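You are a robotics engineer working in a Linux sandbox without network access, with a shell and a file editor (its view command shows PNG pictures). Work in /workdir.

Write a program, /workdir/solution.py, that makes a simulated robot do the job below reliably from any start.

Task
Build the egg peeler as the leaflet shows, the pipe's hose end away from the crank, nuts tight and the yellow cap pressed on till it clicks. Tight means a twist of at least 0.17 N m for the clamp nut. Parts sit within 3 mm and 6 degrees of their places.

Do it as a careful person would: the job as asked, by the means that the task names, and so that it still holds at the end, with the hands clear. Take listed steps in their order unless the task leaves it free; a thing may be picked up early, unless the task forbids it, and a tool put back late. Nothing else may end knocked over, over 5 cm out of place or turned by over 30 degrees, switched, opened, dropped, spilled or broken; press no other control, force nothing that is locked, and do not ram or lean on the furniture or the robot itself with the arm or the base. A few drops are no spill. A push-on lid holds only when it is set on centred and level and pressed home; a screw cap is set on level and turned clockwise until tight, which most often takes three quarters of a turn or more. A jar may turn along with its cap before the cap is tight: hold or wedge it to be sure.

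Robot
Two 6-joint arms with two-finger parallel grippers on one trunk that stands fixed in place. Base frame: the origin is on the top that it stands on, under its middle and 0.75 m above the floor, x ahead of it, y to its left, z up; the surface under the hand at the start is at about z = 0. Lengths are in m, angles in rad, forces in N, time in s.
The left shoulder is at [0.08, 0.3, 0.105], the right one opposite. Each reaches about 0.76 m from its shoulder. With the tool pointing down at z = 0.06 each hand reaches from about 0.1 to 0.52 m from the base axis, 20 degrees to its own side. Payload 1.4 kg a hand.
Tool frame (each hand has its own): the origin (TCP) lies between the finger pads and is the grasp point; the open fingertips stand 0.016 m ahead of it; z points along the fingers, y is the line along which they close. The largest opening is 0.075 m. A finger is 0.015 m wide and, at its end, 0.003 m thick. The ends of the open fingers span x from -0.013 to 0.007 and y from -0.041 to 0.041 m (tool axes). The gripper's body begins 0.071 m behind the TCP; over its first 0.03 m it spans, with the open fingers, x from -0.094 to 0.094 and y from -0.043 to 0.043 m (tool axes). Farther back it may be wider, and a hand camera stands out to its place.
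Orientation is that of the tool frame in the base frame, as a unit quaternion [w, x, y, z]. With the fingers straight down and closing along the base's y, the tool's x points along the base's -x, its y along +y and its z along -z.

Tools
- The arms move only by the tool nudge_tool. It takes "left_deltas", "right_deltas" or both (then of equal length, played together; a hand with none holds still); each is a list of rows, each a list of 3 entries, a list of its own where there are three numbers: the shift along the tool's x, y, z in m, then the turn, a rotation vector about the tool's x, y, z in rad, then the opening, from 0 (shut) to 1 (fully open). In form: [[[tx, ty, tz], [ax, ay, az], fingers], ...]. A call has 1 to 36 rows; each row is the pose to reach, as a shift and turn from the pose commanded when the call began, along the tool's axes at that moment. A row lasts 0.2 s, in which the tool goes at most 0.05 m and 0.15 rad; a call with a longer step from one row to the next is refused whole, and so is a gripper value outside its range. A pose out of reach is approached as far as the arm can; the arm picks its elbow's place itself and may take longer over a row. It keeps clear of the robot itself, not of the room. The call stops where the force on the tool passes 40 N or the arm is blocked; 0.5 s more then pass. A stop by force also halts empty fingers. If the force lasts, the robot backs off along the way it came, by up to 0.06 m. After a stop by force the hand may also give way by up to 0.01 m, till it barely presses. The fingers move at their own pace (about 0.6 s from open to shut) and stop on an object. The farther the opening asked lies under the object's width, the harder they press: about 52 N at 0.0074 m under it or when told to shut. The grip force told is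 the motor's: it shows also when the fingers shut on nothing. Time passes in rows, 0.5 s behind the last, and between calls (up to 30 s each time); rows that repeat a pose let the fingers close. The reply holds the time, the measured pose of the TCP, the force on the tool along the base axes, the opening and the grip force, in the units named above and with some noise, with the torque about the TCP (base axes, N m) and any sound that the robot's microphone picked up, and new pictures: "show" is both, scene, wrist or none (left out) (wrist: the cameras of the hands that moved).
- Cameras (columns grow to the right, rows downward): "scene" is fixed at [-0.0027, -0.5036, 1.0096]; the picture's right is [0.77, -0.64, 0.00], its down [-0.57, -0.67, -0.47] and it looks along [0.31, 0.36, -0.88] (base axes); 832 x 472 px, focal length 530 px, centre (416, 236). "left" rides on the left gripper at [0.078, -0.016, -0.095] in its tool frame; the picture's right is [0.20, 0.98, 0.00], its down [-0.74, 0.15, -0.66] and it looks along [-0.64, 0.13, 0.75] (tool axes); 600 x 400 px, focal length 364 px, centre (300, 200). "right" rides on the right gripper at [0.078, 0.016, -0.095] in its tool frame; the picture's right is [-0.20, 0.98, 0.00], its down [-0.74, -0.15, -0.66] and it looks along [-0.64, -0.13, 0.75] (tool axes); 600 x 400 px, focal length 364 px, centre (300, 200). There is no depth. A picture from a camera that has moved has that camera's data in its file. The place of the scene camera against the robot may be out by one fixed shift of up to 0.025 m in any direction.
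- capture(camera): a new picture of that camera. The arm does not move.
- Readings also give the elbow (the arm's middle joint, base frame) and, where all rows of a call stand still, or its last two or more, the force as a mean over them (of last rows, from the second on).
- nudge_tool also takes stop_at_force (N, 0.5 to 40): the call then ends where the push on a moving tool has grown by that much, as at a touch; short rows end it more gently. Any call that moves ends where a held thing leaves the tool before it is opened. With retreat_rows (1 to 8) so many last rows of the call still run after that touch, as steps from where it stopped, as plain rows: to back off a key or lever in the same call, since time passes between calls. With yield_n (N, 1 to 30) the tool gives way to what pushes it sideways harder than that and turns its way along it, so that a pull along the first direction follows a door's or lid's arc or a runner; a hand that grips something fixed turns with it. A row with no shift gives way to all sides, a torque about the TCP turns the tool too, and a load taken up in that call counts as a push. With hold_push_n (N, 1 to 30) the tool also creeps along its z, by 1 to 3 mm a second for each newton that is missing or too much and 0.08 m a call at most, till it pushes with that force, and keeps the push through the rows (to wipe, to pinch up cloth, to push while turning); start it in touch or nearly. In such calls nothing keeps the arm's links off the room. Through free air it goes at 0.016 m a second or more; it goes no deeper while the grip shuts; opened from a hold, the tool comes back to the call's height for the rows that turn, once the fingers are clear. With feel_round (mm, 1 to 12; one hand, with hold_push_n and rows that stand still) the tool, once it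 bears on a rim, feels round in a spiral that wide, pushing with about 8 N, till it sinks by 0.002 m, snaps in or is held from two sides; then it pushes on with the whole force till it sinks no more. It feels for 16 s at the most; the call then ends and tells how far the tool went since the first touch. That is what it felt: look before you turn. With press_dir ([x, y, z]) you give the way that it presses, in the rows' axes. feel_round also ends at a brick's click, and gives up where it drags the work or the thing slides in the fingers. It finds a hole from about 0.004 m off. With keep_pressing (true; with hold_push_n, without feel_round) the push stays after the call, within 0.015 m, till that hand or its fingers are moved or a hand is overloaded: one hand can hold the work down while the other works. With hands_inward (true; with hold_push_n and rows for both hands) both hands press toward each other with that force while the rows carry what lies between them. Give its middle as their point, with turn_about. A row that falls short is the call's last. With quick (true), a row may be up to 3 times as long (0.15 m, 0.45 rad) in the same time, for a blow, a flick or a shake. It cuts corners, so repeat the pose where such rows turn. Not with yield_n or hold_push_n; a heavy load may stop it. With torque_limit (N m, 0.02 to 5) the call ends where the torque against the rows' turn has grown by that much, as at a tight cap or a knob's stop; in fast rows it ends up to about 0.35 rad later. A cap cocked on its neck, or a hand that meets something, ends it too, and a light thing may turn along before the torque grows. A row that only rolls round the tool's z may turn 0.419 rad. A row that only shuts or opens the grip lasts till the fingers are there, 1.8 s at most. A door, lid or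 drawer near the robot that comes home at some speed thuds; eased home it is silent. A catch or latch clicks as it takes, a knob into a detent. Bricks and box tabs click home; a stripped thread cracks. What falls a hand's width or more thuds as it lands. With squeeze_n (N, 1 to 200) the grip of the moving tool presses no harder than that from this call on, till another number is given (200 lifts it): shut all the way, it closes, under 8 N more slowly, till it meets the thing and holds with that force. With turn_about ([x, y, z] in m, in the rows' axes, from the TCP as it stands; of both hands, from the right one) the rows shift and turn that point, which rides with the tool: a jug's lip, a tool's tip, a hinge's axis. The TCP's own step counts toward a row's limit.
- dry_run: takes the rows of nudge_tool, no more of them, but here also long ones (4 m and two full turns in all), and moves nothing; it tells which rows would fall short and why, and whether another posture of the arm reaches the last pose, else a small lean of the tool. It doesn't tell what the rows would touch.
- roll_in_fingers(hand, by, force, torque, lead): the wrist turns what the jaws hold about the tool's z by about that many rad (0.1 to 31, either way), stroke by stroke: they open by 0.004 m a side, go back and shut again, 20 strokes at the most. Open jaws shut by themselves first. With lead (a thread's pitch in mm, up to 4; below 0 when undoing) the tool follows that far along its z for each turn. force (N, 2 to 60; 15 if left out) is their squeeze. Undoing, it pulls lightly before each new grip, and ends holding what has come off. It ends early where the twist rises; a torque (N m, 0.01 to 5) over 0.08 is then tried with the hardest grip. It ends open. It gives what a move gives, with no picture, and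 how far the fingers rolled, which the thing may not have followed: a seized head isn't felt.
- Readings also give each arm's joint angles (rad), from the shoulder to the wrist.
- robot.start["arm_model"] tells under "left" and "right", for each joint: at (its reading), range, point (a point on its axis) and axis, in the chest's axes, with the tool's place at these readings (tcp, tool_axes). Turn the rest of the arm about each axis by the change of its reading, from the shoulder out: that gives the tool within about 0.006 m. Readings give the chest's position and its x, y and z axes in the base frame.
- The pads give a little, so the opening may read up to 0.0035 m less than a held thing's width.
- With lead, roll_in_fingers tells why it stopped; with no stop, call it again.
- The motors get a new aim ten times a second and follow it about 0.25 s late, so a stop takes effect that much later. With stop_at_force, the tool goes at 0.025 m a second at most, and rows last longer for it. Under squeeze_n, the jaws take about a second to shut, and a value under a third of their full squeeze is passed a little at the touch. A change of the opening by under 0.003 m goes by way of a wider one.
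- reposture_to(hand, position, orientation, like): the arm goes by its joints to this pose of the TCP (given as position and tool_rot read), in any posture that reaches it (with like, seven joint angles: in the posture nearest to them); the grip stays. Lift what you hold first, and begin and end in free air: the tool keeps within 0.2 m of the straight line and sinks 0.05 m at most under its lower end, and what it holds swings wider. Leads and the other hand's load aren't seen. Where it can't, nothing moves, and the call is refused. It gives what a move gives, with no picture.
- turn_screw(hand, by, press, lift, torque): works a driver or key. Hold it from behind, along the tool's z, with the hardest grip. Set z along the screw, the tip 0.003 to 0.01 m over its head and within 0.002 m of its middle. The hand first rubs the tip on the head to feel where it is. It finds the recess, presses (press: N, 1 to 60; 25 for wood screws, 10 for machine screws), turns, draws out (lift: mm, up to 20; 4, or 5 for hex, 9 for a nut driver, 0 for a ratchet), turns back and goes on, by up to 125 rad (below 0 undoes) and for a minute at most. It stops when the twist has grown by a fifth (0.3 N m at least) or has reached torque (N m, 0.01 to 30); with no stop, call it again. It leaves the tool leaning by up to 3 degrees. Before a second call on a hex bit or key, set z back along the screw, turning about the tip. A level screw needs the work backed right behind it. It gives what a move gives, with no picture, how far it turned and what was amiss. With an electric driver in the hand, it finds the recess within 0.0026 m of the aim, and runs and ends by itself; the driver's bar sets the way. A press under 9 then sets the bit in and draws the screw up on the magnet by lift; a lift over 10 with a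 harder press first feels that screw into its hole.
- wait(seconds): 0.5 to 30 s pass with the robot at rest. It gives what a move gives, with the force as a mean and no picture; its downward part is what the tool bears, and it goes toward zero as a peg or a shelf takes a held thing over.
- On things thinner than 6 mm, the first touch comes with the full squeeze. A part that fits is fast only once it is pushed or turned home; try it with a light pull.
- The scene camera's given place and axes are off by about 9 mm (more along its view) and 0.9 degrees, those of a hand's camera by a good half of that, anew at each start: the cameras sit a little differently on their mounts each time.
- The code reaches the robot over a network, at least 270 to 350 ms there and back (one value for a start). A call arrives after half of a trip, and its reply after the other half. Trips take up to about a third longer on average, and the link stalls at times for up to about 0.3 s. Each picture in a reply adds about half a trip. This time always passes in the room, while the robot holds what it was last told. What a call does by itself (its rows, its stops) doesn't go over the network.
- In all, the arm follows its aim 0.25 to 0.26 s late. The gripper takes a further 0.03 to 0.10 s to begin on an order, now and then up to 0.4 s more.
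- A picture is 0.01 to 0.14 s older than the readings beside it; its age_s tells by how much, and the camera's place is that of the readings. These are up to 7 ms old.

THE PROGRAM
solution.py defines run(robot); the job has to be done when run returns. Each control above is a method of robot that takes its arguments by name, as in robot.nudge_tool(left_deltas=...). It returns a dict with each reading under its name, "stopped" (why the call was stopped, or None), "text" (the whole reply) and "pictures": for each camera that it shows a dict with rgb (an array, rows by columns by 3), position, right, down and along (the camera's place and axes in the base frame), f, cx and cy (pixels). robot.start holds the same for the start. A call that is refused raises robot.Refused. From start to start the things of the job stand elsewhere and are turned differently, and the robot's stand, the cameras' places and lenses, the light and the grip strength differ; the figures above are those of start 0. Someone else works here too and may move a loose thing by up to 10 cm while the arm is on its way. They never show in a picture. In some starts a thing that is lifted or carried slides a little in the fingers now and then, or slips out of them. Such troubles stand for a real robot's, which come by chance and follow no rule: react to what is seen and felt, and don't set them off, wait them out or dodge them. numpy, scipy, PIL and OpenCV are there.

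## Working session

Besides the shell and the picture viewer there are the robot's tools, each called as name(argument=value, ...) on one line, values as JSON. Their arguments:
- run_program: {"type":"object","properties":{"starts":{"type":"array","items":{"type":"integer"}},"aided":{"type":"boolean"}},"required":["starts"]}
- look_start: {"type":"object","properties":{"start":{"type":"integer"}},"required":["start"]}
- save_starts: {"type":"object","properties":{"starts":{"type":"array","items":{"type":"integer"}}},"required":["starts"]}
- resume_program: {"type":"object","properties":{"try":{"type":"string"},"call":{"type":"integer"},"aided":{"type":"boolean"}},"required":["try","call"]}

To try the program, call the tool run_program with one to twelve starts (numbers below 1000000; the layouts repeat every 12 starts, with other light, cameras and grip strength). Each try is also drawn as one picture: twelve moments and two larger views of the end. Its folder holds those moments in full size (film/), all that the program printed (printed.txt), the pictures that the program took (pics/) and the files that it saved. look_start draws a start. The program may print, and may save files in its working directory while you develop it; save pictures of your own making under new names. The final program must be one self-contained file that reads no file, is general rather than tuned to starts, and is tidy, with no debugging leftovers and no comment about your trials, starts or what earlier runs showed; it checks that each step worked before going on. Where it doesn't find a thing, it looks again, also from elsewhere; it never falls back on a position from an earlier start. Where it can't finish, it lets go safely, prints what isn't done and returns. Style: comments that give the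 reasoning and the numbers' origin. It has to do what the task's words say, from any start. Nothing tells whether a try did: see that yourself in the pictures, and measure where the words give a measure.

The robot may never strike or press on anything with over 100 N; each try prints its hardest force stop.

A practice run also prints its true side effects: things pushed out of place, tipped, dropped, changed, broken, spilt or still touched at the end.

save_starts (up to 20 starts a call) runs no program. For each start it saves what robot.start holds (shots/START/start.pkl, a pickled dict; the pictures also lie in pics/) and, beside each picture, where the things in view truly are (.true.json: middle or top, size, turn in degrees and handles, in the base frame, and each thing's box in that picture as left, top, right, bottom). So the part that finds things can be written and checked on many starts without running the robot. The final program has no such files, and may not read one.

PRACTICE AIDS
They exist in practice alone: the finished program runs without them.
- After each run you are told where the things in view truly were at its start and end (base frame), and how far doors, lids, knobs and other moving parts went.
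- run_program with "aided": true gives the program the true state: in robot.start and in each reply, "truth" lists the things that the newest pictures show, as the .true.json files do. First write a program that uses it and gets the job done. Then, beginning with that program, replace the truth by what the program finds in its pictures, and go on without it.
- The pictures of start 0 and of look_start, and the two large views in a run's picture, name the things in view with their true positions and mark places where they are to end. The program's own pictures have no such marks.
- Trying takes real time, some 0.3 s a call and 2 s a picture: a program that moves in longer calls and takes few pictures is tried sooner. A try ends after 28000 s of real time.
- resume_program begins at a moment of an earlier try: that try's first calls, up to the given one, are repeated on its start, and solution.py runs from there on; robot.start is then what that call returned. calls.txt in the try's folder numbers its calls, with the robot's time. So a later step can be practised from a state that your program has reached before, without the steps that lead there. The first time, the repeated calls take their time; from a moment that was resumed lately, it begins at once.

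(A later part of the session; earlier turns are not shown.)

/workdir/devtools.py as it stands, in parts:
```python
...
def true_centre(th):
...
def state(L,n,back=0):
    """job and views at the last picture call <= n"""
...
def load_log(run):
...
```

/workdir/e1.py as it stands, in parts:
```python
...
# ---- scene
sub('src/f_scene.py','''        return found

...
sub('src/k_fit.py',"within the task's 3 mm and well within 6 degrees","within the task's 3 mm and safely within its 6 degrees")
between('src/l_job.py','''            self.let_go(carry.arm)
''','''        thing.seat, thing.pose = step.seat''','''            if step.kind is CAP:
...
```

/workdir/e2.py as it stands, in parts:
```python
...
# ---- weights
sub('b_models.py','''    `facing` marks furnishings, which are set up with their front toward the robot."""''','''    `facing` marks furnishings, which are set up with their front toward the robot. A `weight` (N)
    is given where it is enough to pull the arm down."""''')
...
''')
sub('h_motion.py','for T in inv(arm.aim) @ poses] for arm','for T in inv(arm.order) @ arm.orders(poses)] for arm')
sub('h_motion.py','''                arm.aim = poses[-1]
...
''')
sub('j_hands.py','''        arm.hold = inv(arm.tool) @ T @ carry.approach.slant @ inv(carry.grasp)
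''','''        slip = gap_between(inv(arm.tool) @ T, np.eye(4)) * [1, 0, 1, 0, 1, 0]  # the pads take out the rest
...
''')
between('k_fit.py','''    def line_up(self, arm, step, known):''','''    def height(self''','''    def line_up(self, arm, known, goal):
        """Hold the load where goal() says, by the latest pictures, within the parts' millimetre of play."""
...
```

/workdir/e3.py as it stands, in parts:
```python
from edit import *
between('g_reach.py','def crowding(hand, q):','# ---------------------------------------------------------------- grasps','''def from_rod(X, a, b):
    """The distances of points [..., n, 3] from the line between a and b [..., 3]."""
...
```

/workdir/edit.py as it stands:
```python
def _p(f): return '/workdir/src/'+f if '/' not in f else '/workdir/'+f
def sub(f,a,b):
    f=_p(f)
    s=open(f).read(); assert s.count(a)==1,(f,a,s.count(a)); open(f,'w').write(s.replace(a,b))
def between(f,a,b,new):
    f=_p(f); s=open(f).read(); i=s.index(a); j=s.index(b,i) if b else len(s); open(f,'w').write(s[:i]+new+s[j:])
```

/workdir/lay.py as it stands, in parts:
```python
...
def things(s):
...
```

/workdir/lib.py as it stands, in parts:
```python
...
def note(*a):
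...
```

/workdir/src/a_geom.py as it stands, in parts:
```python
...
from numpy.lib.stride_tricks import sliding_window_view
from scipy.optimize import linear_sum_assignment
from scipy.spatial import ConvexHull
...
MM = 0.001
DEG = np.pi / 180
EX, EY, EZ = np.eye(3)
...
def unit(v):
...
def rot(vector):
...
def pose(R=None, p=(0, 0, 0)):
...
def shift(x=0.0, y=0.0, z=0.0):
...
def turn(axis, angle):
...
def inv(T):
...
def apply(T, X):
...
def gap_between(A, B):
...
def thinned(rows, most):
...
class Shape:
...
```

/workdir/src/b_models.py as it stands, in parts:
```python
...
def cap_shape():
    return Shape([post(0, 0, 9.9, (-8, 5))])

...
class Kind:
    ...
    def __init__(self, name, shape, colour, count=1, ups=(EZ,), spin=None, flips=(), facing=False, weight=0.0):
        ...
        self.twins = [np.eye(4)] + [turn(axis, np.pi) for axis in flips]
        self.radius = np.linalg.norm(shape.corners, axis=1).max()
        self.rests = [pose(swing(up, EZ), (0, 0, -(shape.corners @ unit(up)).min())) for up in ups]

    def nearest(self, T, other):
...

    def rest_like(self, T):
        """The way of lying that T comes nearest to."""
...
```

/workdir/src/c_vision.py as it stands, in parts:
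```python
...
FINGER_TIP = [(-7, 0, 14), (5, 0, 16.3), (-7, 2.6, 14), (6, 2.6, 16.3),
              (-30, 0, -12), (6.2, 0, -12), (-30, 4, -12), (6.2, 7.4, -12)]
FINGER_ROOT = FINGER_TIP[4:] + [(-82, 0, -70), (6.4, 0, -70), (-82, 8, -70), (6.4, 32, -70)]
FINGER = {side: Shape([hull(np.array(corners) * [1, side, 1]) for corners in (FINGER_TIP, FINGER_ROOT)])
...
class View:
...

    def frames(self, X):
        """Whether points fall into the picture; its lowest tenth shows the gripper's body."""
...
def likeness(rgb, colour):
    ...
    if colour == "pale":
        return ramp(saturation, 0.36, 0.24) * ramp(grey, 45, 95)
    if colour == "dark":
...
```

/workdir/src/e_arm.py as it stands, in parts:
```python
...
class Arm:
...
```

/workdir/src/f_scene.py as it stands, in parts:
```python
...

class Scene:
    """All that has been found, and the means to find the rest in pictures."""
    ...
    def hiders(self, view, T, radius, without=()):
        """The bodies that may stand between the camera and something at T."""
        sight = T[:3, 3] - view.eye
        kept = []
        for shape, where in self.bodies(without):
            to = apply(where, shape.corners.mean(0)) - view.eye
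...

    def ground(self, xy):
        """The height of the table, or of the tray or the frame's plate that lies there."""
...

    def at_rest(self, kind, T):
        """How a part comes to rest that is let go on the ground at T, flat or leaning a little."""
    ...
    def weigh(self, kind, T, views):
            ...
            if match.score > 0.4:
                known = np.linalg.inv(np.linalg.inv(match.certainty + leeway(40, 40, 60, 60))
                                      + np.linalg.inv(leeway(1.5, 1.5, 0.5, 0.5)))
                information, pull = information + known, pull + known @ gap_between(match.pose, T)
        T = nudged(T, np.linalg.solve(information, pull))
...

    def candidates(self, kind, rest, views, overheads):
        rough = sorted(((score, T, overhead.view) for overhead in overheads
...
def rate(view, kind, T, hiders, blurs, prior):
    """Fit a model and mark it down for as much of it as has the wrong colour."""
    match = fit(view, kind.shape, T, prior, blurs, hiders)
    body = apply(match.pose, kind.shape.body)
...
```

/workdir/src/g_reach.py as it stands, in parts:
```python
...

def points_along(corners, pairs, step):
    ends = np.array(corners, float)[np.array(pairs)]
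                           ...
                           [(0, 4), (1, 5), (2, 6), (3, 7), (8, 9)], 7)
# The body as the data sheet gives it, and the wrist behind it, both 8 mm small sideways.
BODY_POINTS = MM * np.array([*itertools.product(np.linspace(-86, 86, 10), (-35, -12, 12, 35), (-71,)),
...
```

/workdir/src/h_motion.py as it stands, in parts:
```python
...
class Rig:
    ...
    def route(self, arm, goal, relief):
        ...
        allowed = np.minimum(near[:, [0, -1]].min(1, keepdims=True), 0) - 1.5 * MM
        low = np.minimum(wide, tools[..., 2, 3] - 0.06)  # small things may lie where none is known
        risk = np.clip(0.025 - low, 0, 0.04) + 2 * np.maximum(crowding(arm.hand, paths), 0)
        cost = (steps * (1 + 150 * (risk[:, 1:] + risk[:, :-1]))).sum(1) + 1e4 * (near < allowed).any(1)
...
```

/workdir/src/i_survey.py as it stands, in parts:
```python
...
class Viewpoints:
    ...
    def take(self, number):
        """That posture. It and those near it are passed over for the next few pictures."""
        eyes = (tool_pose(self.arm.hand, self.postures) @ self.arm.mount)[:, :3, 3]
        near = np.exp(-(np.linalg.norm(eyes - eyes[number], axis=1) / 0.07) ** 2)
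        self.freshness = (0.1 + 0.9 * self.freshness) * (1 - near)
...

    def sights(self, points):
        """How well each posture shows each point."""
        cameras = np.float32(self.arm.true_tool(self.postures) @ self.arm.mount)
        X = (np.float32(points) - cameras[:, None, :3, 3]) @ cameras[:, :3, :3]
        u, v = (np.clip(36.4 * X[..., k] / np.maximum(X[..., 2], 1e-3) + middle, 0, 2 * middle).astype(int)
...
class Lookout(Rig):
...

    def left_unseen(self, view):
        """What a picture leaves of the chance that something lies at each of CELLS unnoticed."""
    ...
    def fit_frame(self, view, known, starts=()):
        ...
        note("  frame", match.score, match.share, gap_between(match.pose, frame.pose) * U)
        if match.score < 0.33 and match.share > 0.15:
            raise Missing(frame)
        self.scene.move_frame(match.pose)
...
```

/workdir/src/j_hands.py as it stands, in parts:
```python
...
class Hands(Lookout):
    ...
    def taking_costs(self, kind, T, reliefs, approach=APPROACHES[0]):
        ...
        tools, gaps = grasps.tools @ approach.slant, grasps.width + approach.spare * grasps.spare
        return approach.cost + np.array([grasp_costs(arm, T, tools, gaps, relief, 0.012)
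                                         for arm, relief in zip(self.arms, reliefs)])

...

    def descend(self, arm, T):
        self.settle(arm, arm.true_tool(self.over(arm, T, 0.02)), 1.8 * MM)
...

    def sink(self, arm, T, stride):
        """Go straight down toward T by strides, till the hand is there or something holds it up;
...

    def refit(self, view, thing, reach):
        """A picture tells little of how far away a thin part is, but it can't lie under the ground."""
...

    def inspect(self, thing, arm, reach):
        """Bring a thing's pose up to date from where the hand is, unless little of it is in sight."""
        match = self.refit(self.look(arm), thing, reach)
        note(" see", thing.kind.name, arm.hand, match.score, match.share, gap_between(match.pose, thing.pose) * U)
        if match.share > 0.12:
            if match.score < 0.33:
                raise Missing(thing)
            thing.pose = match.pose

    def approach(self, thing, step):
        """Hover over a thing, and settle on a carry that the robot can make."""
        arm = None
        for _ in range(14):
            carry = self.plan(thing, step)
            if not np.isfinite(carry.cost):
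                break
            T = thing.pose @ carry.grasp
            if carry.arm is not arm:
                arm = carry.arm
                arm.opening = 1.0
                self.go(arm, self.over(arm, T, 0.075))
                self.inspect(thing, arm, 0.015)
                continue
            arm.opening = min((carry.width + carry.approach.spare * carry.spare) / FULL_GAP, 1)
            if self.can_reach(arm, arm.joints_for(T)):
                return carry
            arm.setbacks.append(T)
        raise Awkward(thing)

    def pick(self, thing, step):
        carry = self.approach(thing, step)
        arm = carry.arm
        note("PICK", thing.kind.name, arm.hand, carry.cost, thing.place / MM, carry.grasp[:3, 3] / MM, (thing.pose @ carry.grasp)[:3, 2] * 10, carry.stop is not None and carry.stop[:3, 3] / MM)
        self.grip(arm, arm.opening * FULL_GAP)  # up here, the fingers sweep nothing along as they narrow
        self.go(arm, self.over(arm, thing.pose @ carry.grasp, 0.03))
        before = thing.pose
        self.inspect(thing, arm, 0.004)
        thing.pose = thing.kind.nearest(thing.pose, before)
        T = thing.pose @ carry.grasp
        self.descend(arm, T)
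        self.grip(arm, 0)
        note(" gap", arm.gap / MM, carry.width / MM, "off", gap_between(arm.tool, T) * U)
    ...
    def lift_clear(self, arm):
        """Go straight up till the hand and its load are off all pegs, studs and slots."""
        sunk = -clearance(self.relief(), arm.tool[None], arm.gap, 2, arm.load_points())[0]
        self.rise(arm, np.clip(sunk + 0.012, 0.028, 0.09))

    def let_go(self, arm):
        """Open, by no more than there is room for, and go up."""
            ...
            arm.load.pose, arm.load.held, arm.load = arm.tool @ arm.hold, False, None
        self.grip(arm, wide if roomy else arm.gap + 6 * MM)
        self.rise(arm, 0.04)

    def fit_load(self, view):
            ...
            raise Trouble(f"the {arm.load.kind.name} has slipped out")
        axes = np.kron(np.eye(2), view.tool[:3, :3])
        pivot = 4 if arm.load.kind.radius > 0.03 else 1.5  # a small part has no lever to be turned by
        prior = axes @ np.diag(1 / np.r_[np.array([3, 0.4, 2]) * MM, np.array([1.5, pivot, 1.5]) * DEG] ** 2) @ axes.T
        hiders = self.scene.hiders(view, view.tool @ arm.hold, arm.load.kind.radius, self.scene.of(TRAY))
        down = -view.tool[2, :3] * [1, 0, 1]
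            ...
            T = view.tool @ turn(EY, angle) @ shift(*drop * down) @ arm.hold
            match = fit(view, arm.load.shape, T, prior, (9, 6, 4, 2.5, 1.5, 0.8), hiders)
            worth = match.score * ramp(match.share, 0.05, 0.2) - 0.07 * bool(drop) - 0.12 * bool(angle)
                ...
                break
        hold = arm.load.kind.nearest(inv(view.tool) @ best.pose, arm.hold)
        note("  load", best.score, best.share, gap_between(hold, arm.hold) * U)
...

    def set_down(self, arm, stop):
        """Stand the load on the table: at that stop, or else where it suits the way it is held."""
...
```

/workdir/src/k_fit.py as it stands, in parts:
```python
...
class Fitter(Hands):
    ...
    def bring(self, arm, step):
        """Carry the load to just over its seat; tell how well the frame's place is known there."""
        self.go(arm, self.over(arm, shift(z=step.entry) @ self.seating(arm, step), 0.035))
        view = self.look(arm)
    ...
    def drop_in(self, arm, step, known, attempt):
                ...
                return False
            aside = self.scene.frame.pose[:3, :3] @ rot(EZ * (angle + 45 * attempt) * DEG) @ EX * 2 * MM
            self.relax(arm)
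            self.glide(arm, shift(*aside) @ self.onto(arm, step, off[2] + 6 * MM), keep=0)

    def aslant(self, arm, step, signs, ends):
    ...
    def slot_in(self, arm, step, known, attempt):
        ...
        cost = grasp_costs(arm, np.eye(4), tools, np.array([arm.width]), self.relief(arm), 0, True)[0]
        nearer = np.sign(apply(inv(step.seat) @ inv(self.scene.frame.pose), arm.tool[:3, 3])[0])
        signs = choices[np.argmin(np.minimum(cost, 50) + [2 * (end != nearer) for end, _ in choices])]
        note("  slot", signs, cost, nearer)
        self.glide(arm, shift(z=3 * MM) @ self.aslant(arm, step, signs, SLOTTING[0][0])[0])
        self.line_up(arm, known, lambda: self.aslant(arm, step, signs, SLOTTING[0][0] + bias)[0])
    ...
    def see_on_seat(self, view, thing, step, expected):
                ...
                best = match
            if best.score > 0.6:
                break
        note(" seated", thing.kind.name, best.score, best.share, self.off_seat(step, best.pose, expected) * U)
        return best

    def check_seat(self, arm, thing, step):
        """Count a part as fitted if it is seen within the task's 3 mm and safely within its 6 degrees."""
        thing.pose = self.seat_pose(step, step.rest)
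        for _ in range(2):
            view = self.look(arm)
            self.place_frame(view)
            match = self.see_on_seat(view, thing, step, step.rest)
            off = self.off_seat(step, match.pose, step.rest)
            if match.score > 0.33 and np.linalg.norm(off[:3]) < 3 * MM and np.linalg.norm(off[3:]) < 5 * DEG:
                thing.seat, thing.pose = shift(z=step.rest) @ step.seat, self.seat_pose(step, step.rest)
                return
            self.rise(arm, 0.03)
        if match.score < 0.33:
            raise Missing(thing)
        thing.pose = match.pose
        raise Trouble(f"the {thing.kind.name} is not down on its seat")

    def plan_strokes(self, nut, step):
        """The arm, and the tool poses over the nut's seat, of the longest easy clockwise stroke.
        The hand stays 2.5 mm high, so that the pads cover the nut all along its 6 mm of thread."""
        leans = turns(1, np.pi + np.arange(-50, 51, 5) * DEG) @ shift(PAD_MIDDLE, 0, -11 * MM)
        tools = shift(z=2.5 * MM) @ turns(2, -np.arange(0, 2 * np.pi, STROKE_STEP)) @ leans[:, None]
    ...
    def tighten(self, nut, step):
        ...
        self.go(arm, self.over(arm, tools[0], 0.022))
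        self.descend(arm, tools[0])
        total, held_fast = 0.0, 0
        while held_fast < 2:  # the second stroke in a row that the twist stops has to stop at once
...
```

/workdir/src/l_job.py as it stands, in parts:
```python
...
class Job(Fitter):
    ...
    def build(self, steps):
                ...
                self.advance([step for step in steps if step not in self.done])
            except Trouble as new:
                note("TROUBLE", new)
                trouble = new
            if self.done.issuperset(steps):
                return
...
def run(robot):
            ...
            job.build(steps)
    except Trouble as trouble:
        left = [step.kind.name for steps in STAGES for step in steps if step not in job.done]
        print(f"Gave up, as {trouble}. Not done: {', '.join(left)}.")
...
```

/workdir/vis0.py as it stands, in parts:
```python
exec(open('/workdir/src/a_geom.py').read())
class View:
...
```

```bash
cd /workdir && cp -r src src_old7 && cat > e4.py <<'EOF'
from edit import *
# ---- gripper model
sub('c_vision.py',"(-30, 0, -12), (6.2, 0, -12), (-30, 4, -12), (6.2, 7.4, -12)]","(-30, 0, -12), (6.2, 0, -12), (-30, 7.4, -12), (6.2, 7.4, -12)]")
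sub('c_vision.py',"[(-82, 0, -70), (6.4, 0, -70), (-82, 8, -70), (6.4, 32, -70)]","[(-82, 0, -70), (6.4, 0, -70), (-82, 22, -70), (6.4, 32, -70)]")
between('g_reach.py',"def points_along(","# The body as",'''def points_along(lines, step):
    """Points at most `step` apart on lines that are given by their corners, all in mm."""
    legs = [np.array(leg, float) for line in lines for leg in zip(line, line[1:])]
    points = np.vstack([np.linspace(a, b, int(np.linalg.norm(a - b) / step) + 2) for a, b in legs])
    return np.unique(points, axis=0) * MM


TIP_POINTS = points_along([[FINGER_TIP[k] for k in line] for line in ((4, 0, 1, 5), (6, 2, 3, 7))], 3.5)
# Toward its root a finger flares out along -x in a hollow curve, and thickens to 20 mm.
ROOT_POINTS = points_along([[(-30, 0, -12), (-52, 2, -33), (-72, 3, -44), (-93, 4, -53)],
                            [(-30, 7.4, -12), (-52, 15, -33), (-72, 20, -44), (-93, 24, -53)],
                            [(-58, 10, -36), (-93, 14, -53)], [(-12, 7.4, -12), (-38, 26, -66)],
                            [(6.2, 0, -12), (6.4, 0, -66)], [(6.2, 7.4, -12), (6.4, 30, -66)]], 7)
''')
# ---- kinds
sub('b_models.py',"""        self.radius = np.linalg.norm(shape.corners, axis=1).max()
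""","""        self.radius = np.linalg.norm(shape.corners, axis=1).max()
        self.long = np.ptp(shape.corners[:, 0]) > 0.13  # a hand that holds it sees only one of its ends
""")
sub('b_models.py',"""    def rest_like(self, T):""","""    def lengthwise_as(self, T, other, point):
        \"\"\"T, for a long thing shifted along itself till that point is as far along it as in `other`.\"\"\"
        return T @ shift(self.long * apply(inv(T), point)[0] - self.long * apply(inv(other), point)[0])

    def rest_like(self, T):""")
sub('b_models.py',"    return Shape([post(0, 0, 9.9, (-8, 5))])","    return Shape([post(0, 0, 9.9, (-8, 5))], [bore(0, 0, -8, 5)])")
sub('c_vision.py',"""    def frames(self, X):""","""    def at_height(self, T, z):
        \"\"\"T, moved along the line of sight to that height.\"\"\"
        sight = T[:3, 3] - self.eye
        return shift(*sight * (z - T[2, 3]) / sight[2]) @ T

    def frames(self, X):""")
sub('c_vision.py',"ramp(grey, 45, 95)","ramp(grey, 35, 85)")
# ---- scene
sub('f_scene.py',"""            sight = T[:3, 3] - view.eye
            T = shift(*sight * self.ground(T[:2, 3]) / sight[2]) @ T
""","""            T = view.at_height(T, T[2, 3] + self.ground(T[:2, 3]))
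""")
sub('f_scene.py',"""    def candidates(self, kind""",'''    def refit(self, view, thing, reach, prior):
        """A known thing as one picture shows it, up to `reach` from where it was."""
        hiders = self.hiders(view, thing.pose, thing.kind.radius, [thing] + self.of(TRAY))
        starts = thing.pose, view.at_height(slid(view, thing.shape, thing.pose, reach, hiders), thing.place[2])
        return max((rate(view, thing.kind, T, hiders, (6, 4, 2.5, 1.5, 0.8), prior) for T in starts),
                   key=lambda match: match.score)

    def reconsider(self, thing, views):
        """The best that new views make of a known part. A long one fits nearly as well when it is
        shifted along itself, and a small round one when it is tipped, so these are tried too."""
        kind, others = thing.kind, copy.copy(self)
        others.things = [other for other in self.things if other is not thing]

        def best(guesses):
            found = [others.weigh(kind, T, views) for T in guesses]
            return max(found, key=lambda new: new.belief + 0.015 * (new is found[0]) - (not others.has_room(new)))

        T = best([thing.pose] + [self.refit(view, thing, 0.03, leeway(6, 1, 4, 8)).pose for view in views]).pose
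        guesses = [T @ shift(x * MM) for x in (-13, -6, 6, 13)] * bool(kind.long)
        if kind.radius < 0.03:
            tips = [(0, 0), *itertools.product(np.arange(0, 360, 45) * DEG, (35 * DEG, 90 * DEG))]
            guesses = [shift(*T[:3, 3]) @ turn(EZ, angle) @ turn(EY, tip) for angle, tip in tips]
        found = best([T] + guesses)
        level = pose(self.at_rest(kind, found.pose)[:3, :3], found.place)
        if kind.apart(level, found.pose) < 2 * MM:  # no more than pictures err by
            found.pose = level
        return found

    def follow_trays(self, views):
        """A tray that has been pushed is moved in the scene too, with what lies on it."""
        for tray in self.of(TRAY):
            match = max((self.first_fit(view, TRAY, tray.pose) for view in views),
                        key=lambda match: match.score * match.share)
            if match.share < 0.3 or TRAY.apart(match.pose, tray.pose) < 5 * MM:
                continue
            moved, stayed = (self.weigh(TRAY, T, views) for T in (match.pose, tray.pose))
            note("  tray", moved.belief, stayed.belief, gap_between(moved.pose, tray.pose) * U)
            if moved.belief > stayed.belief + 0.12:
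                for thing in [thing for thing in self.things if self.under(thing.place) is tray]:
                    thing.pose = moved.pose @ inv(tray.pose) @ thing.pose if thing is not tray else thing.pose
                tray.pose = moved.pose

    def candidates(self, kind''')
between('f_scene.py',"    def ground(self, xy):","    def at_rest(",'''    def under(self, place):
        """The tray or the frame whose plate lies under a place, if any does."""
        return next((thing for kind, top in PLATES.items() for thing in self.of(kind)
                     if kind.shape.depth(apply(inv(thing.pose), [[*place[:2], thing.place[2] + top - MM]]))[0] > 0), None)

    def ground(self, place):
        support = self.under(place)
        return PLATES[support.kind] if support else 0.0

''')
sub('f_scene.py',"""class Scene:""","""PLATES = {TRAY: 8 * MM, FRAME: PLATE_TOP * MM}  # the heights at which other things lie on these


class Scene:""")
sub('f_scene.py',"""                for thing in [thing for thing in self.things if self.under(thing.place) is tray]:
                    thing.pose = moved.pose @ inv(tray.pose) @ thing.pose if thing is not tray else thing.pose
                tray.pose = moved.pose
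""","""                push = moved.pose @ inv(tray.pose)
                for thing in [thing for thing in self.things if self.under(thing.place) is tray]:
                    thing.pose = push @ thing.pose
""")
# ---- lookout
sub('i_survey.py',"""    def sights(self, points):
        \"\"\"How well each posture shows each point.\"\"\"
        cameras = np.float32(self.arm.true_tool(self.postures) @ self.arm.mount)
""","""    def cameras(self):
        return self.arm.true_tool(self.postures) @ self.arm.mount

    def sights(self, points):
        \"\"\"How well each posture shows each point.\"\"\"
        cameras = np.float32(self.cameras())
""")
sub('i_survey.py',"        eyes = (tool_pose(self.arm.hand, self.postures) @ self.arm.mount)[:, :3, 3]\n","        eyes = self.cameras()[:, :3, 3]\n")
sub('i_survey.py',"""    def left_unseen(self, view):""",'''    def view_of(self, thing, arm, earlier=()):
        """A picture that shows a thing whole and near, from another side than the earlier ones, and
        if it can be by this arm. How far along itself a long thing lies shows only from its side."""
        points, axis = apply(thing.pose, thinned(thing.shape.corners, 30)) + 3 * MM * EZ, thing.pose[:3, 0]
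        bodies, options = [(shape, inv(T)) for shape, T in self.scene.bodies([thing])], []
        for looker, viewpoints in self.viewpoints.items():
            sights, cameras = viewpoints.sights(points), viewpoints.cameras()
            ways = unit(thing.place - cameras[:, :3, 3])
            worth = ((sights > 0).mean(1) ** 3 * sights.mean(1) * (1 + viewpoints.freshness) * (1 + 2 * (looker is arm))
                     / (8 + np.abs(viewpoints.postures - looker.joints).max(1) + 8 * looker.reluctance(cameras @ inv(looker.mount))))
            if thing.kind.long:
                worth *= (0.1 + ramp(np.abs(ways @ axis), 0.6, 0.15)) * (0.3 + ramp(np.abs(ways @ np.cross(axis, EZ)), 0.1, 0.5))
            for view in earlier:
                worth *= 0.1 + ramp(np.linalg.norm(ways - unit(thing.place - view.eye), axis=1), 0.15, 0.7)
            for k in np.argsort(worth)[-15:]:
                hidden = np.any([shape.hides(apply(back, points), apply(back, cameras[k, :3, 3]))
                                 for shape, back in bodies], axis=0)
                options.append((worth[k] * (1.05 - hidden.mean()) ** 2, looker, k))
        _, looker, k = max(options, key=lambda option: option[0])
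        looker.opening = 1.0
        self.go(looker, self.viewpoints[looker].take(k))
        return self.look(looker)

    def study(self, thing, arm):
        """Bring a loose part's pose up to date with two pictures."""
        views = [self.view_of(thing, arm)]
        views.append(self.view_of(thing, arm, views))
        self.scene.follow_trays(views)
        found = self.scene.reconsider(thing, views)
        note(" study", thing.kind.name, [view.arm.hand[0] for view in views], found.belief, gap_between(thing.kind.nearest(found.pose, thing.pose), thing.pose) * U, [int(1000 * np.linalg.norm(view.eye - thing.place)) for view in views])
        if found.belief < 0.3:
            raise Missing(thing)
        thing.pose = thing.kind.nearest(found.pose, thing.pose)

    def left_unseen(self, view):''')
sub('i_survey.py',"""        if match.score < 0.33 and match.share > 0.15:
""","""        moved = np.linalg.norm(match.pose[:3, 3] - frame.place)
        if match.score < 0.25 + min(10 * moved, 0.08) and match.share > 0.15:  # chance edges give up to 0.2
""")
# ---- hands
between('j_hands.py',"    def descend(self","    def sink(",'''    def headroom(self, arm, T, gaps):
        """How far the tool has to be over T for the hand, at these openings, and its load to clear all that is near."""
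        lowest = clearance(self.relief(), np.array([T] * len(gaps)), np.array(gaps), 6, arm.load_points()).min()
        return np.clip(0.01 - lowest, 0.03, 0.09)

    def descend(self, arm, T, height):
        """Come down from so much over T, lined up before the fingers get between things."""
        for level in [height - 5 * MM] + [0.02] * bool(height > 0.04):
            self.settle(arm, arm.true_tool(self.over(arm, T, level)), 1.8 * MM)
        self.glide(arm, T)
        self.settle(arm, T, 1.4 * MM)

''')
between('j_hands.py',"    def refit(self","        self.grip(arm, 0)",'''    def inspect(self, thing, arm, reach):
        """Look at a studied part past the fingers, which takes out the arm's errors in this posture,
        and tell how well (0 to 1) it is seen to be still in its place."""
        match = self.scene.refit(self.look(arm), thing, reach, leeway(4, 2, 0.1, 0.3))
        T = thing.kind.lengthwise_as(match.pose, thing.pose, thing.place)
        note(" see", thing.kind.name, arm.hand, match.score, match.share, gap_between(T, thing.pose) * U, gap_between(match.pose, T)[:3] / MM)
        moved = np.linalg.norm(T[:3, 3] - thing.place)
        if match.share < 0.12:
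            return 1.0
        if match.score > 0.3 and moved < 9 * MM:
            thing.pose = T
        return match.score * (moved < 5.5 * MM)

    def approach(self, thing, step):
        """Study a part, hover over it, and settle on a carry that the robot can make."""
        self.study(thing, self.plan(thing, step, False).arm)
        arm, doubted = None, False
        for _ in range(14):
            carry = self.plan(thing, step)
            T = thing.pose @ carry.grasp
            if not np.isfinite(carry.cost):
                if thing.kind.spin is None:
                    break
                thing.pose = thing.pose @ turn(thing.kind.spin, 6.5 * DEG)  # for grasps between those tried
            elif carry.arm is not arm:
                arm = carry.arm
                arm.opening = 1.0
                self.go(arm, self.over(arm, T, 0.075))
                if self.inspect(thing, arm, 0.008) < 0.4 and not doubted:
                    self.study(thing, arm)
                    arm, doubted = None, True
            else:
                arm.opening = min((carry.width + carry.approach.spare * carry.spare) / FULL_GAP, 1)
                if self.can_reach(arm, arm.joints_for(T)):
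                    return carry
                arm.setbacks.append(T)
        raise Awkward(thing)

    def pick(self, thing, step):
        carry = self.approach(thing, step)
        arm = carry.arm
        note("PICK", thing.kind.name, arm.hand, carry.cost, thing.place / MM, carry.grasp[:3, 3] / MM, (thing.pose @ carry.grasp)[:3, 2] * 10, carry.stop is not None and carry.stop[:3, 3] / MM)
        self.grip(arm, arm.opening * FULL_GAP)  # up here, the fingers sweep nothing along as they narrow
        height = min(self.headroom(arm, thing.pose @ carry.grasp, [arm.gap]), 0.07)
        self.go(arm, self.over(arm, thing.pose @ carry.grasp, height))
        if self.inspect(thing, arm, 0.004) < 0.2:
            raise Trouble(f"the {thing.kind.name} has moved")
        T = thing.pose @ carry.grasp
        self.descend(arm, T, height)
''')
between('j_hands.py',"        sunk = -clearance(self.relief(), arm.tool[None], arm.gap, 2","    def let_go","""        self.rise(arm, self.headroom(arm, arm.tool, [arm.gap] if arm.load else np.linspace(arm.gap, FULL_GAP, 5)))

""")
sub('j_hands.py',"""        self.grip(arm, wide if roomy else arm.gap + 6 * MM)
        self.rise(arm, 0.04)
""","""        self.grip(arm, wide if roomy else arm.gap + 6 * MM)
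        self.lift_clear(arm)
""")
between('j_hands.py',"        axes = np.kron(np.eye(2), view.tool[:3, :3])","        hiders = self.scene.hiders(view, view.tool @ arm.hold","""        kind, y = arm.load.kind, view.tool[:3, 1]
        level = unit(np.cross(y, EZ))
        axes = block_diag(view.tool[:3, :3], np.c_[level, y, np.cross(level, y)])
        pivot = 4 if kind.radius > 0.03 else 1.5  # a small part has no lever to be turned by
        yaw = 1.5 if kind.radius > 0.055 else 0.05  # only in a large one do pictures tell more than the pads
        prior = axes @ np.diag(1 / np.r_[np.array([3, 0.4, 2]) * MM, np.array([0.03, pivot, yaw]) * DEG] ** 2) @ axes.T
""")
sub('j_hands.py',"view.tool @ arm.hold, arm.load.kind.radius, self.scene.of(TRAY))","view.tool @ arm.hold, kind.radius, self.scene.of(TRAY))")
sub('j_hands.py',"fit(view, arm.load.shape, T, prior,","fit(view, kind.shape, T, prior,")
between('j_hands.py',"        hold = arm.load.kind.nearest(inv(view.tool)","    def set_down",'''        hold = kind.nearest(inv(view.tool) @ best.pose, arm.hold)
        kept = kind.lengthwise_as(hold, arm.hold, 7 * MM * EZ)
        note("  load", best.score, best.share, gap_between(kept, arm.hold) * U, gap_between(hold, kept)[:3] / MM)
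        if best.score > 0.3:  # one end seen at a slant tells less than the study did, unless the part has slid
            sagged = np.linalg.norm(apply(inv(kept), np.zeros(3)) - apply(inv(arm.hold), np.zeros(3)))
            arm.hold = hold if sagged > 4.5 * MM or kind.apart(hold, kept) > 14 * MM else kept

''')
sub('a_geom.py',"from scipy.optimize","from scipy.linalg import block_diag\nfrom scipy.optimize")
sub('j_hands.py',"""        return approach.cost + np.array([grasp_costs(""","""        pegged = self.scene.ground(T[:2, 3]) > 0  # on a tray's pegs and holders a part can't tip into line
        cost = approach.cost + 3 * (pegged and approach.spare > 1)
        return cost + np.array([grasp_costs(""")
sub('j_hands.py',"""arm, T, tools, gaps, relief, 0.012)
                                         for arm""","""arm, T, tools, gaps, relief, 0.012)
                                for arm""")
sub('h_motion.py',"""        low = np.minimum(wide, tools[..., 2, 3] - 0.06)  # small things may lie where none is known
""","""        # A load may slide down on the way, and small things may lie where none is known.
        low = np.minimum(wide - 0.015 * bool(arm.load), tools[..., 2, 3] - 0.06)
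""")
# ---- fitter
sub('k_fit.py',"self.seating(arm, step), 0.035))","self.seating(arm, step), 0.042))")
sub('k_fit.py',"""            aside = self.scene.frame.pose[:3, :3] @ rot(EZ * (angle + 45 * attempt) * DEG) @ EX * 2 * MM
            self.relax(arm)
            self.glide(arm, shift(*aside) @ self.onto(arm, step, off[2] + 6 * MM), keep=0)
""","""            angle += 45 * attempt + 90 * (step.kind is PAN)  # the pan has least play across the frame
            aside = self.scene.frame.pose[:3, :3] @ rot(EZ * angle * DEG) @ EX * 2 * MM
            self.relax(arm)
            self.glide(arm, shift(*aside) @ self.onto(arm, step, off[2] + 6 * MM), keep=0)
            self.settle(arm, shift(*aside) @ self.onto(arm, step, off[2] + 6 * MM), 0.9 * MM)
""")
sub('k_fit.py',"""        nearer = np.sign(apply(inv(step.seat) @ inv(self.scene.frame.pose), arm.tool[:3, 3])[0])
        signs = choices[np.argmin(np.minimum(cost, 50) + [2 * (end != nearer) for end, _ in choices])]
        note("  slot", signs, cost, nearer)
""","""        # The end nearer to the fingers goes first, and in turn the other if that fails.
        first = np.sign(apply(inv(self.seat_pose(step, 0)), arm.tool[:3, 3])[0]) * (-1) ** attempt
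        signs = choices[np.argmin(np.minimum(cost, 50) + [3 * (end != first) for end, _ in choices])]
        note("  slot", signs, cost, first)
""")
sub('k_fit.py',"""            if best.score > 0.6:
                break
        note(" seated\"""","""            if best.score > 0.6:
                break
        if thing.kind.long:
            shifted = [rate(view, thing.kind, best.pose @ shift(x * MM), hiders, (4, 2.5, 1.5, 0.8), leeway(2, 2, 1, 1))
                       for x in (0, -6, 6, -12, 12, -18, 18)]
            best = max(shifted, key=lambda match: match.score + 0.015 * (match is shifted[0]))
            note("   along", np.array([m.score for m in shifted]) * 100, np.array([self.off_seat(step, m.pose, 0)[:3] @ self.scene.frame.pose[:3, 0] for m in shifted]) / MM)
        note(" seated\"""")
between('k_fit.py',"    def check_seat","    def plan_strokes",'''    def check_seat(self, arm, thing, step):
        """Count a part as fitted if it is seen within the task's 3 mm and safely within its 6 degrees.
        Lengthwise, its neighbours keep a long part within those 3 mm or else 10 mm off."""
        thing.pose, views = self.seat_pose(step, step.rest), []
        for _ in range(3):
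            views.append(self.view_of(thing, arm, views) if views or thing.kind.long else self.look(arm))
            self.place_frame(views[-1])
            match = self.see_on_seat(views[-1], thing, step, step.rest)
            off = self.off_seat(step, match.pose, step.rest)
            apart = off[:3] @ self.scene.frame.pose[:3, :3] * [0.6 if thing.kind.long else 1, 1, 1]
            if match.score > 0.33 and np.linalg.norm(apart) < 3 * MM and np.linalg.norm(off[3:]) < 5 * DEG:
                thing.seat, thing.pose = shift(z=step.rest) @ step.seat, self.seat_pose(step, step.rest)
                return
            if len(views) > 1 and match.score > 0.5:
                break
        if match.score < 0.33:
            raise Missing(thing)
        thing.pose = match.pose
        raise Trouble(f"the {thing.kind.name} is not down on its seat")

''')
sub('k_fit.py',"        self.descend(arm, tools[0])\n","        self.descend(arm, tools[0], 0.025)\n")
sub('l_job.py',"""            except Trouble as new:
                note("TROUBLE", new)
                trouble = new
""","""            except (Trouble, ValueError) as new:  # the latter comes of sums with a pose that is out of reach
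                note("TROUBLE", new)
                trouble = new
""")
sub('l_job.py',"""    except Trouble as trouble:
        left""","""    except (Trouble, ValueError) as trouble:
        left""")
EOF
python e4.py && grep -n "ground(" src/*.py | cut -c1-170 && time python mock.py q 0 4
```

```text
src/f_scene.py:130:    def ground(self, place):
src/f_scene.py:139:        return pose(swing(T[:3, :3] @ up, EZ) @ T[:3, :3], (*T[:2, 3], self.ground(T[:2, 3]) + rest[2, 3]))
src/f_scene.py:144:            T = view.at_height(T, T[2, 3] + self.ground(T[:2, 3]))
src/j_hands.py:62:        pegged = self.scene.ground(T[:2, 3]) > 0  # on a tray's pegs and holders a part can't tip into line
== 0 lack ['spindle cap']
panL1 bloL0 bloL3 rolL0 rolL6 claR1 claL3 nutR2 tr135.0 nutR3 tl135.0 nutL3 tr82.5 nutL6 tl105.0 guaR1 guaR4> guaL0 spaR0 wheR4 capL1 pipL0 | t 1425 calls 645 cpu 55
== 4 lack ['clamp nut', 'spindle cap']
panL6> panR2 bloL1 bloL4 rolL0 rolL5 claR0 claL1 nutR2 tr135.0 nutL2 tr135.0 nutL2 tl82.5 nutR3 tr67.5 guaR1 guaR3 spaR2 wheR4> wheL0 capL1 pipL1 | t 1477 calls 671 cpu 51
real	1m50.278s
user	1m41.930s
sys	0m8.114s
```

```bash
cd /workdir && cat > t73.py <<'EOF'
from devtools import *
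import re
rng=np.random.default_rng(1); lib.note=lambda *a:None
for run in sys.argv[1:]:
    L=load_log(run); n0=[int(l.split()[0]) for l in open(f'runs/{run}/notes.txt') if 'SURVEYED' in l][0]
    J,_=state(L,n0+6); V=[]; TR={}
    for r in L[1:]:
        if r['call'][0]>n0: break
        for t in r.get('truth',[]): TR[(t['name'],*np.round(t['centre'],2))]=t
        for arm in J.arms:
            if arm.hand in r.get('pictures',{}): arm.read(r); V.append(View(dict(r['pictures'][arm.hand],rgb=cv2.imdecode(r['pictures'][arm.hand]['rgb'],1)),arm,arm.joints,arm.gap))
    out=[]; fr=[t for t in TR.values() if 'frame' in t['name']][0]; d0=np.r_[np.array(fr['centre'][:2])-J.scene.frame.place[:2],0]
    for th in J.scene.things:
        if th.kind not in PARTS: continue
        P=apply(th.pose,th.shape.body); w=[v.shows(P,J.scene.bodies([th])).mean()**3/np.linalg.norm(v.eye-th.place)**2 for v in V]; vs=[V[k] for k in np.argsort(w)[-2:]]
        T0=th.pose; th.pose=shift(*rng.normal(size=2)*0.008)@T0@turn(EZ,rng.normal()*0.06); t0=time.time(); f=J.scene.reconsider(th,vs); dt=time.time()-t0; th.pose=T0
        tr=[t for t in TR.values() if t['name']==th.kind.name]
        if not tr: continue
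        t=min(tr,key=lambda t:np.linalg.norm(true_centre(f)-t['centre'])); e=(true_centre(f)+d0-t['centre'])*1000; e0=(true_centre(th)+d0-t['centre'])*1000
        print(f"{th.kind.name:14} b {f.belief:.2f} err {e} (survey {e0}) tilt {np.arccos(min(1,abs(f.pose[2,2])))/DEG:.0f}/{t['tilt']} d {[int(np.linalg.norm(v.eye-th.place)*1000) for v in vs]} {dt:.1f}s")
    t0=time.time(); lib.note=note; tray=J.scene.of(TRAY)[0]; T0=tray.pose; tray.pose=T0@shift(0.004,0.003)@turn(EZ,0.08)
    w=[v.shows(apply(tray.pose,tray.shape.body)).mean() for v in V]; J.scene.follow_trays([V[k] for k in np.argsort(w)[-2:]]); print('tray',gap_between(tray.pose,T0)*U,time.time()-t0); lib.note=lambda *a:None
EOF
python t73.py 029_start9 029_start4
cat > t74.py <<'EOF'
from devtools import *
L=load_log('029_start4'); J,V=state(L,497); sc=J.scene
for a in J.arms: a.setbacks=[]
nut=sc.loose(NUT)[0]; st=[s for s in STAGES[5] if s not in J.done][0]; print(nut.place)
for k in range(8):
    t0=time.time(); c=J.plan(nut,st); print(k,c.cost,c.approach.cost,(nut.pose@c.grasp)[:3,2],c.grasp[:3,3]*1000,round(time.time()-t0,1)); nut.pose=nut.pose@turn(EZ,6.5*DEG)
sp=sc.loose(SPACER)[0]; c=J.plan(sp,STAGES[7][0]); print(c.cost)
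EOF
python t74.py
```

```text
drive roller   b 0.63 err [ 0.01 -0.6  -2.67] (survey [-0.07 -0.89 -1.85]) tilt 30/11 d [281, 280] 0.4s
spray pipe     b 0.63 err [-4.26 -0.33 -1.36] (survey [-1.29 -1.    0.33]) tilt 4/0 d [282, 340] 0.4s
idle roller    b 0.59 err [ 0.55 -0.99 -1.94] (survey [ 0.31 -1.41 -1.36]) tilt 10/11 d [298, 300] 0.3s
shell pan      b 0.67 err [-1.76  2.92 -2.41] (survey [-1.8   1.83 -2.02]) tilt 8/6 d [780, 269] 0.5s
side guard     b 0.80 err [-1.71 -1.35  0.9 ] (survey [ 0.56 -1.15  0.28]) tilt 2/0 d [390, 252] 0.3s
side guard     b 0.77 err [-0.44 -1.14 -1.7 ] (survey [ 0.57 -1.36 -0.5 ]) tilt 0/0 d [368, 254] 0.3s
bearing clamp  b 0.80 err [-0.1  -0.31  3.53] (survey [-0.52 -0.6   3.33]) tilt 0/0 d [329, 284] 0.2s
bearing clamp  b 0.71 err [ 1.06 -1.73  1.01] (survey [ 0.58 -1.05  0.97]) tilt 0/0 d [436, 285] 0.2s
bearing block  b 0.71 err [-0.86 -0.82 -0.14] (survey [-0.76 -0.9   0.12]) tilt 0/0 d [294, 273] 0.3s
crank wheel    b 0.55 err [-0.15 -0.46  0.06] (survey [-0.42 -0.71 -1.08]) tilt 0/0 d [295, 354] 0.2s
spacer         b 0.75 err [ 0.54 -0.11  0.81] (survey [-0.42 -1.31  0.41]) tilt 0/0 d [323, 322] 0.5s
clamp nut      b 0.71 err [  87.28 -181.05    9.61] (survey [  86.86 -181.72    8.25]) tilt 0/0 d [291, 251] 0.3s
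clamp nut      b 0.67 err [-0.22 -0.69 -1.13] (survey [-1.15 -0.59  0.23]) tilt 0/0 d [346, 337] 0.4s
clamp nut      b 0.74 err [ 0.19 -0.64  1.56] (survey [-0.02 -0.47  2.34]) tilt 0/0 d [328, 250] 0.3s
bearing block  b 0.65 err [ 0.83 -1.05  0.6 ] (survey [-0.11 -0.58  0.88]) tilt 0/0 d [815, 364] 0.3s
clamp nut      b 0.72 err [-0.6  -0.72  1.87] (survey [ 0.25 -1.54 -0.39]) tilt 35/34 d [386, 332] 0.4s
  tray 0.71 0.71 [-4.1 -3.5 0.  0.  0. -4.6]
tray [3.99 3.01 0.   0.   0.   4.58] 0.12911415100097656
drive roller   b 0.62 err [-0.22  2.99 -8.7 ] (survey [ 2.04  0.74 -2.01]) tilt 1/11 d [256, 284] 0.3s
idle roller    b 0.49 err [ 1.47  0.77 -1.16] (survey [ 3.27  0.67 -0.92]) tilt 7/11 d [611, 286] 0.3s
shell pan      b 0.59 err [ 1.33  0.76 -1.15] (survey [ 1.21  3.15 -1.32]) tilt 7/6 d [650, 360] 0.5s
side guard     b 0.79 err [ 1.2   0.74 -0.72] (survey [ 1.26  0.37 -0.69]) tilt 0/0 d [505, 295] 0.3s
side guard     b 0.83 err [ 1.52  0.58 -1.77] (survey [ 1.06  0.3  -0.72]) tilt 0/0 d [421, 261] 0.3s
bearing block  b 0.64 err [1.39 0.75 1.25] (survey [1.42 0.82 1.79]) tilt 0/0 d [313, 285] 0.3s
bearing block  b 0.56 err [0.09 0.08 0.97] (survey [0.76 0.86 0.4 ]) tilt 0/0 d [513, 285] 0.3s
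crank wheel    b 0.75 err [-1.03  0.09 -0.59] (survey [ 0.01 -0.15 -1.27]) tilt 0/0 d [251, 288] 0.2s
spacer         b 0.57 err [ 2.46  0.24 -1.21] (survey [ 1.85  0.2  -0.39]) tilt 0/0 d [422, 386] 0.4s
clamp nut      b 0.71 err [0.01 0.14 0.14] (survey [-0.14  0.31  0.52]) tilt 0/0 d [328, 308] 0.4s
clamp nut      b 0.73 err [-0.19 -0.4   0.76] (survey [ 0.13 -0.33 -0.14]) tilt 0/0 d [300, 282] 0.4s
clamp nut      b 0.74 err [2.03 1.   5.02] (survey [1.1  0.76 1.05]) tilt 0/0 d [387, 283] 0.3s
clamp nut      b 0.58 err [337.92 -13.99  -9.31] (survey [337.62 -13.98  -9.  ]) tilt 0/0 d [440, 470] 0.3s
bearing clamp  b 0.62 err [ 1.39 -0.76  0.44] (survey [ 1.43 -0.71  0.03]) tilt 0/0 d [294, 297] 0.2s
spray pipe     b 0.50 err [ 1.73  1.03 -0.08] (survey [1.62 1.64 0.01]) tilt 27/8 d [590, 353] 0.5s
bearing clamp  b 0.73 err [-0.61 -0.17  0.04] (survey [-0.14 -0.09  1.26]) tilt 0/0 d [525, 312] 0.2s
  tray 0.50 0.49 [-3.8 -3.2 0.  0.  0. -4.7]
tray [4.   3.   0.   0.   0.   4.58] 0.13932085037231445
[ 0.66 -0.24  0.01]
0 inf 0 [ 1.   -0.    0.04] [-4.  0.  2.] 0.4
1 inf 0 [0.99 0.11 0.04] [-4.  0.  2.] 0.3
2 inf 0 [0.97 0.22 0.04] [-4.  0.  2.] 0.3
3 inf 0 [0.94 0.33 0.04] [-4.  0.  2.] 0.3
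4 inf 0 [0.9  0.44 0.04] [-4.  0.  2.] 0.3
5 inf 0 [0.84 0.54 0.04] [-4.  0.  2.] 0.3
6 inf 0 [0.78 0.63 0.03] [-4.  0.  2.] 0.3
7 inf 0 [0.7  0.71 0.03] [-4.  0.  2.] 0.3
1.6026034056605978
```

```bash
cd /workdir && cat > e5.py <<'EOF'
from edit import *
sub('f_scene.py',"""            moved, stayed = (self.weigh(TRAY, T, views) for T in (match.pose, tray.pose))
            note("  tray", moved.belief, stayed.belief, gap_between(moved.pose, tray.pose) * U)
            if moved.belief > stayed.belief + 0.12:
""","""            moved = self.weigh(TRAY, match.pose, views)
            note("  tray", moved.belief, gap_between(moved.pose, tray.pose) * U)
            if moved.belief > 0.48 and TRAY.apart(moved.pose, tray.pose) > 6 * MM:
""")
sub('f_scene.py',"""                known = np.linalg.inv(np.linalg.inv(match.certainty + leeway(40, 40, 60, 60))
                                      + np.linalg.inv(leeway(1.5, 1.5, 0.5, 0.5)))
""","""                known = np.linalg.inv(np.linalg.inv(match.certainty + leeway(40, 40, 60, 60)) + view.errors(T))
""")
sub('c_vision.py',"""    def frames(self, X):""",'''    def errors(self, T):
        """The variance that the errors of the arm and of the models add to a pose fitted here. What
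        rests on a thing's apparent size, its distance and its tilt toward the camera, suffers most."""
        sight = T[:3, 3] - self.eye
        along = np.outer(unit(sight), unit(sight))
        return block_diag((1.2 * MM) ** 2 * np.eye(3) + 0.02 ** 2 * np.outer(sight, sight),
                          (0.4 * DEG) ** 2 * np.eye(3) + (1.5 * DEG) ** 2 * (np.eye(3) - along))

    def frames(self, X):''')
EOF
python e5.py; python t73.py 029_start9 029_start4 | cut -c1-110; cat > t75.py <<'EOF'
from devtools import *
L=load_log('029_start4'); J,V=state(L,497); sc=J.scene
R=Relief(sc.bodies()); H=R.height[700:1100,450:850]; im=cv2.applyColorMap(np.uint8(np.clip(H/0.08,0,1)*255),cv2.COLORMAP_JET)[::-1,::-1]
cv2.imwrite('v/a.png',cv2.resize(im,None,fx=2,fy=2,interpolation=0))
EOF
python t75.py; ls runs/029_start4/pics | head -3; ls shots/4/pics
```

```text
drive roller   b 0.62 err [ 0.21 -0.59 -3.53] (survey [-0.07 -0.89 -1.85]) tilt 30/11 d [281, 280] 0.4s
spray pipe     b 0.63 err [-3.95 -0.17 -1.74] (survey [-1.29 -1.    0.33]) tilt 5/0 d [282, 340] 0.3s
idle roller    b 0.59 err [ 0.8  -0.91 -2.45] (survey [ 0.31 -1.41 -1.36]) tilt 9/11 d [298, 300] 0.3s
shell pan      b 0.67 err [-2.17  1.15 -0.74] (survey [-1.8   1.83 -2.02]) tilt 9/6 d [780, 269] 0.4s
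side guard     b 0.80 err [-1.66 -1.68  1.39] (survey [ 0.56 -1.15  0.28]) tilt 2/0 d [390, 252] 0.2s
side guard     b 0.77 err [-0.5  -1.22 -0.84] (survey [ 0.57 -1.36 -0.5 ]) tilt 0/0 d [368, 254] 0.2s
bearing clamp  b 0.80 err [-0.   -0.42  1.46] (survey [-0.52 -0.6   3.33]) tilt 0/0 d [329, 284] 0.2s
bearing clamp  b 0.71 err [ 0.82 -1.3   1.71] (survey [ 0.58 -1.05  0.97]) tilt 0/0 d [436, 285] 0.2s
bearing block  b 0.71 err [-0.84 -0.81 -0.88] (survey [-0.76 -0.9   0.12]) tilt 0/0 d [294, 273] 0.2s
crank wheel    b 0.55 err [-0.86 -0.52  1.03] (survey [-0.42 -0.71 -1.08]) tilt 0/0 d [295, 354] 0.2s
spacer         b 0.75 err [ 0.4  -0.45  1.66] (survey [-0.42 -1.31  0.41]) tilt 0/0 d [323, 322] 0.4s
clamp nut      b 0.71 err [  87.47 -180.79    8.18] (survey [  86.86 -181.72    8.25]) tilt 0/0 d [291, 251] 0
clamp nut      b 0.67 err [-0.24 -0.68 -1.03] (survey [-1.15 -0.59  0.23]) tilt 0/0 d [346, 337] 0.4s
clamp nut      b 0.74 err [ 0.17 -0.68  1.42] (survey [-0.02 -0.47  2.34]) tilt 0/0 d [328, 250] 0.3s
bearing block  b 0.65 err [ 0.89 -1.09  0.47] (survey [-0.11 -0.58  0.88]) tilt 2/0 d [815, 364] 0.2s
clamp nut      b 0.71 err [-1.49 -0.47  3.16] (survey [ 0.25 -1.54 -0.39]) tilt 35/34 d [386, 332] 0.3s
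  tray 0.71 [-4. -3.9 0.  0.  0. -4.7]
tray [ 0.04 -0.89  0.    0.    0.   -0.13] 0.08370256423950195
drive roller   b 0.61 err [ 0.32  3.45 -4.16] (survey [ 2.04  0.74 -2.01]) tilt 1/11 d [256, 284] 0.3s
idle roller    b 0.49 err [ 1.41  0.98 -0.77] (survey [ 3.27  0.67 -0.92]) tilt 9/11 d [611, 286] 0.3s
shell pan      b 0.58 err [1.12 2.42 0.51] (survey [ 1.21  3.15 -1.32]) tilt 7/6 d [650, 360] 0.4s
side guard     b 0.79 err [ 0.76  0.92 -0.06] (survey [ 1.26  0.37 -0.69]) tilt 0/0 d [505, 295] 0.3s
side guard     b 0.83 err [ 1.18  0.61 -1.24] (survey [ 1.06  0.3  -0.72]) tilt 0/0 d [421, 261] 0.2s
bearing block  b 0.64 err [1.44 0.88 0.93] (survey [1.42 0.82 1.79]) tilt 0/0 d [313, 285] 0.2s
bearing block  b 0.57 err [0.29 0.29 0.65] (survey [0.76 0.86 0.4 ]) tilt 0/0 d [513, 285] 0.2s
crank wheel    b 0.75 err [-1.16  0.5   1.28] (survey [ 0.01 -0.15 -1.27]) tilt 0/0 d [251, 288] 0.2s
spacer         b 0.57 err [ 2.24  0.27 -1.  ] (survey [ 1.85  0.2  -0.39]) tilt 0/0 d [422, 386] 0.3s
clamp nut      b 0.71 err [-0.17  0.36  0.75] (survey [-0.14  0.31  0.52]) tilt 0/0 d [328, 308] 0.3s
clamp nut      b 0.73 err [-0.19 -0.39  0.81] (survey [ 0.13 -0.33 -0.14]) tilt 0/0 d [300, 282] 0.3s
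clamp nut      b 0.74 err [2.25 1.08 5.58] (survey [1.1  0.76 1.05]) tilt 0/0 d [387, 283] 0.3s
clamp nut      b 0.58 err [337.81 -14.    -9.24] (survey [337.62 -13.98  -9.  ]) tilt 0/0 d [440, 470] 0.3s
bearing clamp  b 0.62 err [ 0.99 -0.61 -0.34] (survey [ 1.43 -0.71  0.03]) tilt 0/0 d [294, 297] 0.2s
spray pipe     b 0.50 err [1.76 1.41 0.05] (survey [1.62 1.64 0.01]) tilt 17/8 d [590, 353] 0.4s
bearing clamp  b 0.73 err [-0.68 -0.45 -0.9 ] (survey [-0.14 -0.09  1.26]) tilt 0/0 d [525, 312] 0.2s
  tray 0.50 [-3.9 -3.3 0.  0.  0. -4.7]
tray [ 0.13 -0.31  0.    0.    0.   -0.09] 0.10519218444824219
000_left.json
000_left.png
000_right.json
000_left.json
000_left.png
000_left.true.json
000_right.json
000_right.png
000_right.true.json
000_scene.json
000_scene.png
000_scene.true.json
```

```bash
cd /workdir && python - <<'EOF'
import cv2,numpy as np
a=cv2.imread('v/a.png'); b=cv2.imread('shots/4/pics/000_scene.png'); b=cv2.resize(b[40:340,430:830],None,fx=2.2,fy=2.2,interpolation=cv2.INTER_CUBIC)
im=np.zeros((800,800+b.shape[1],3),np.uint8); im[:,:800]=a; im[:b.shape[0],800:]=b; cv2.imwrite('v/a.png',im)
EOF
```

```text
(no output)
```

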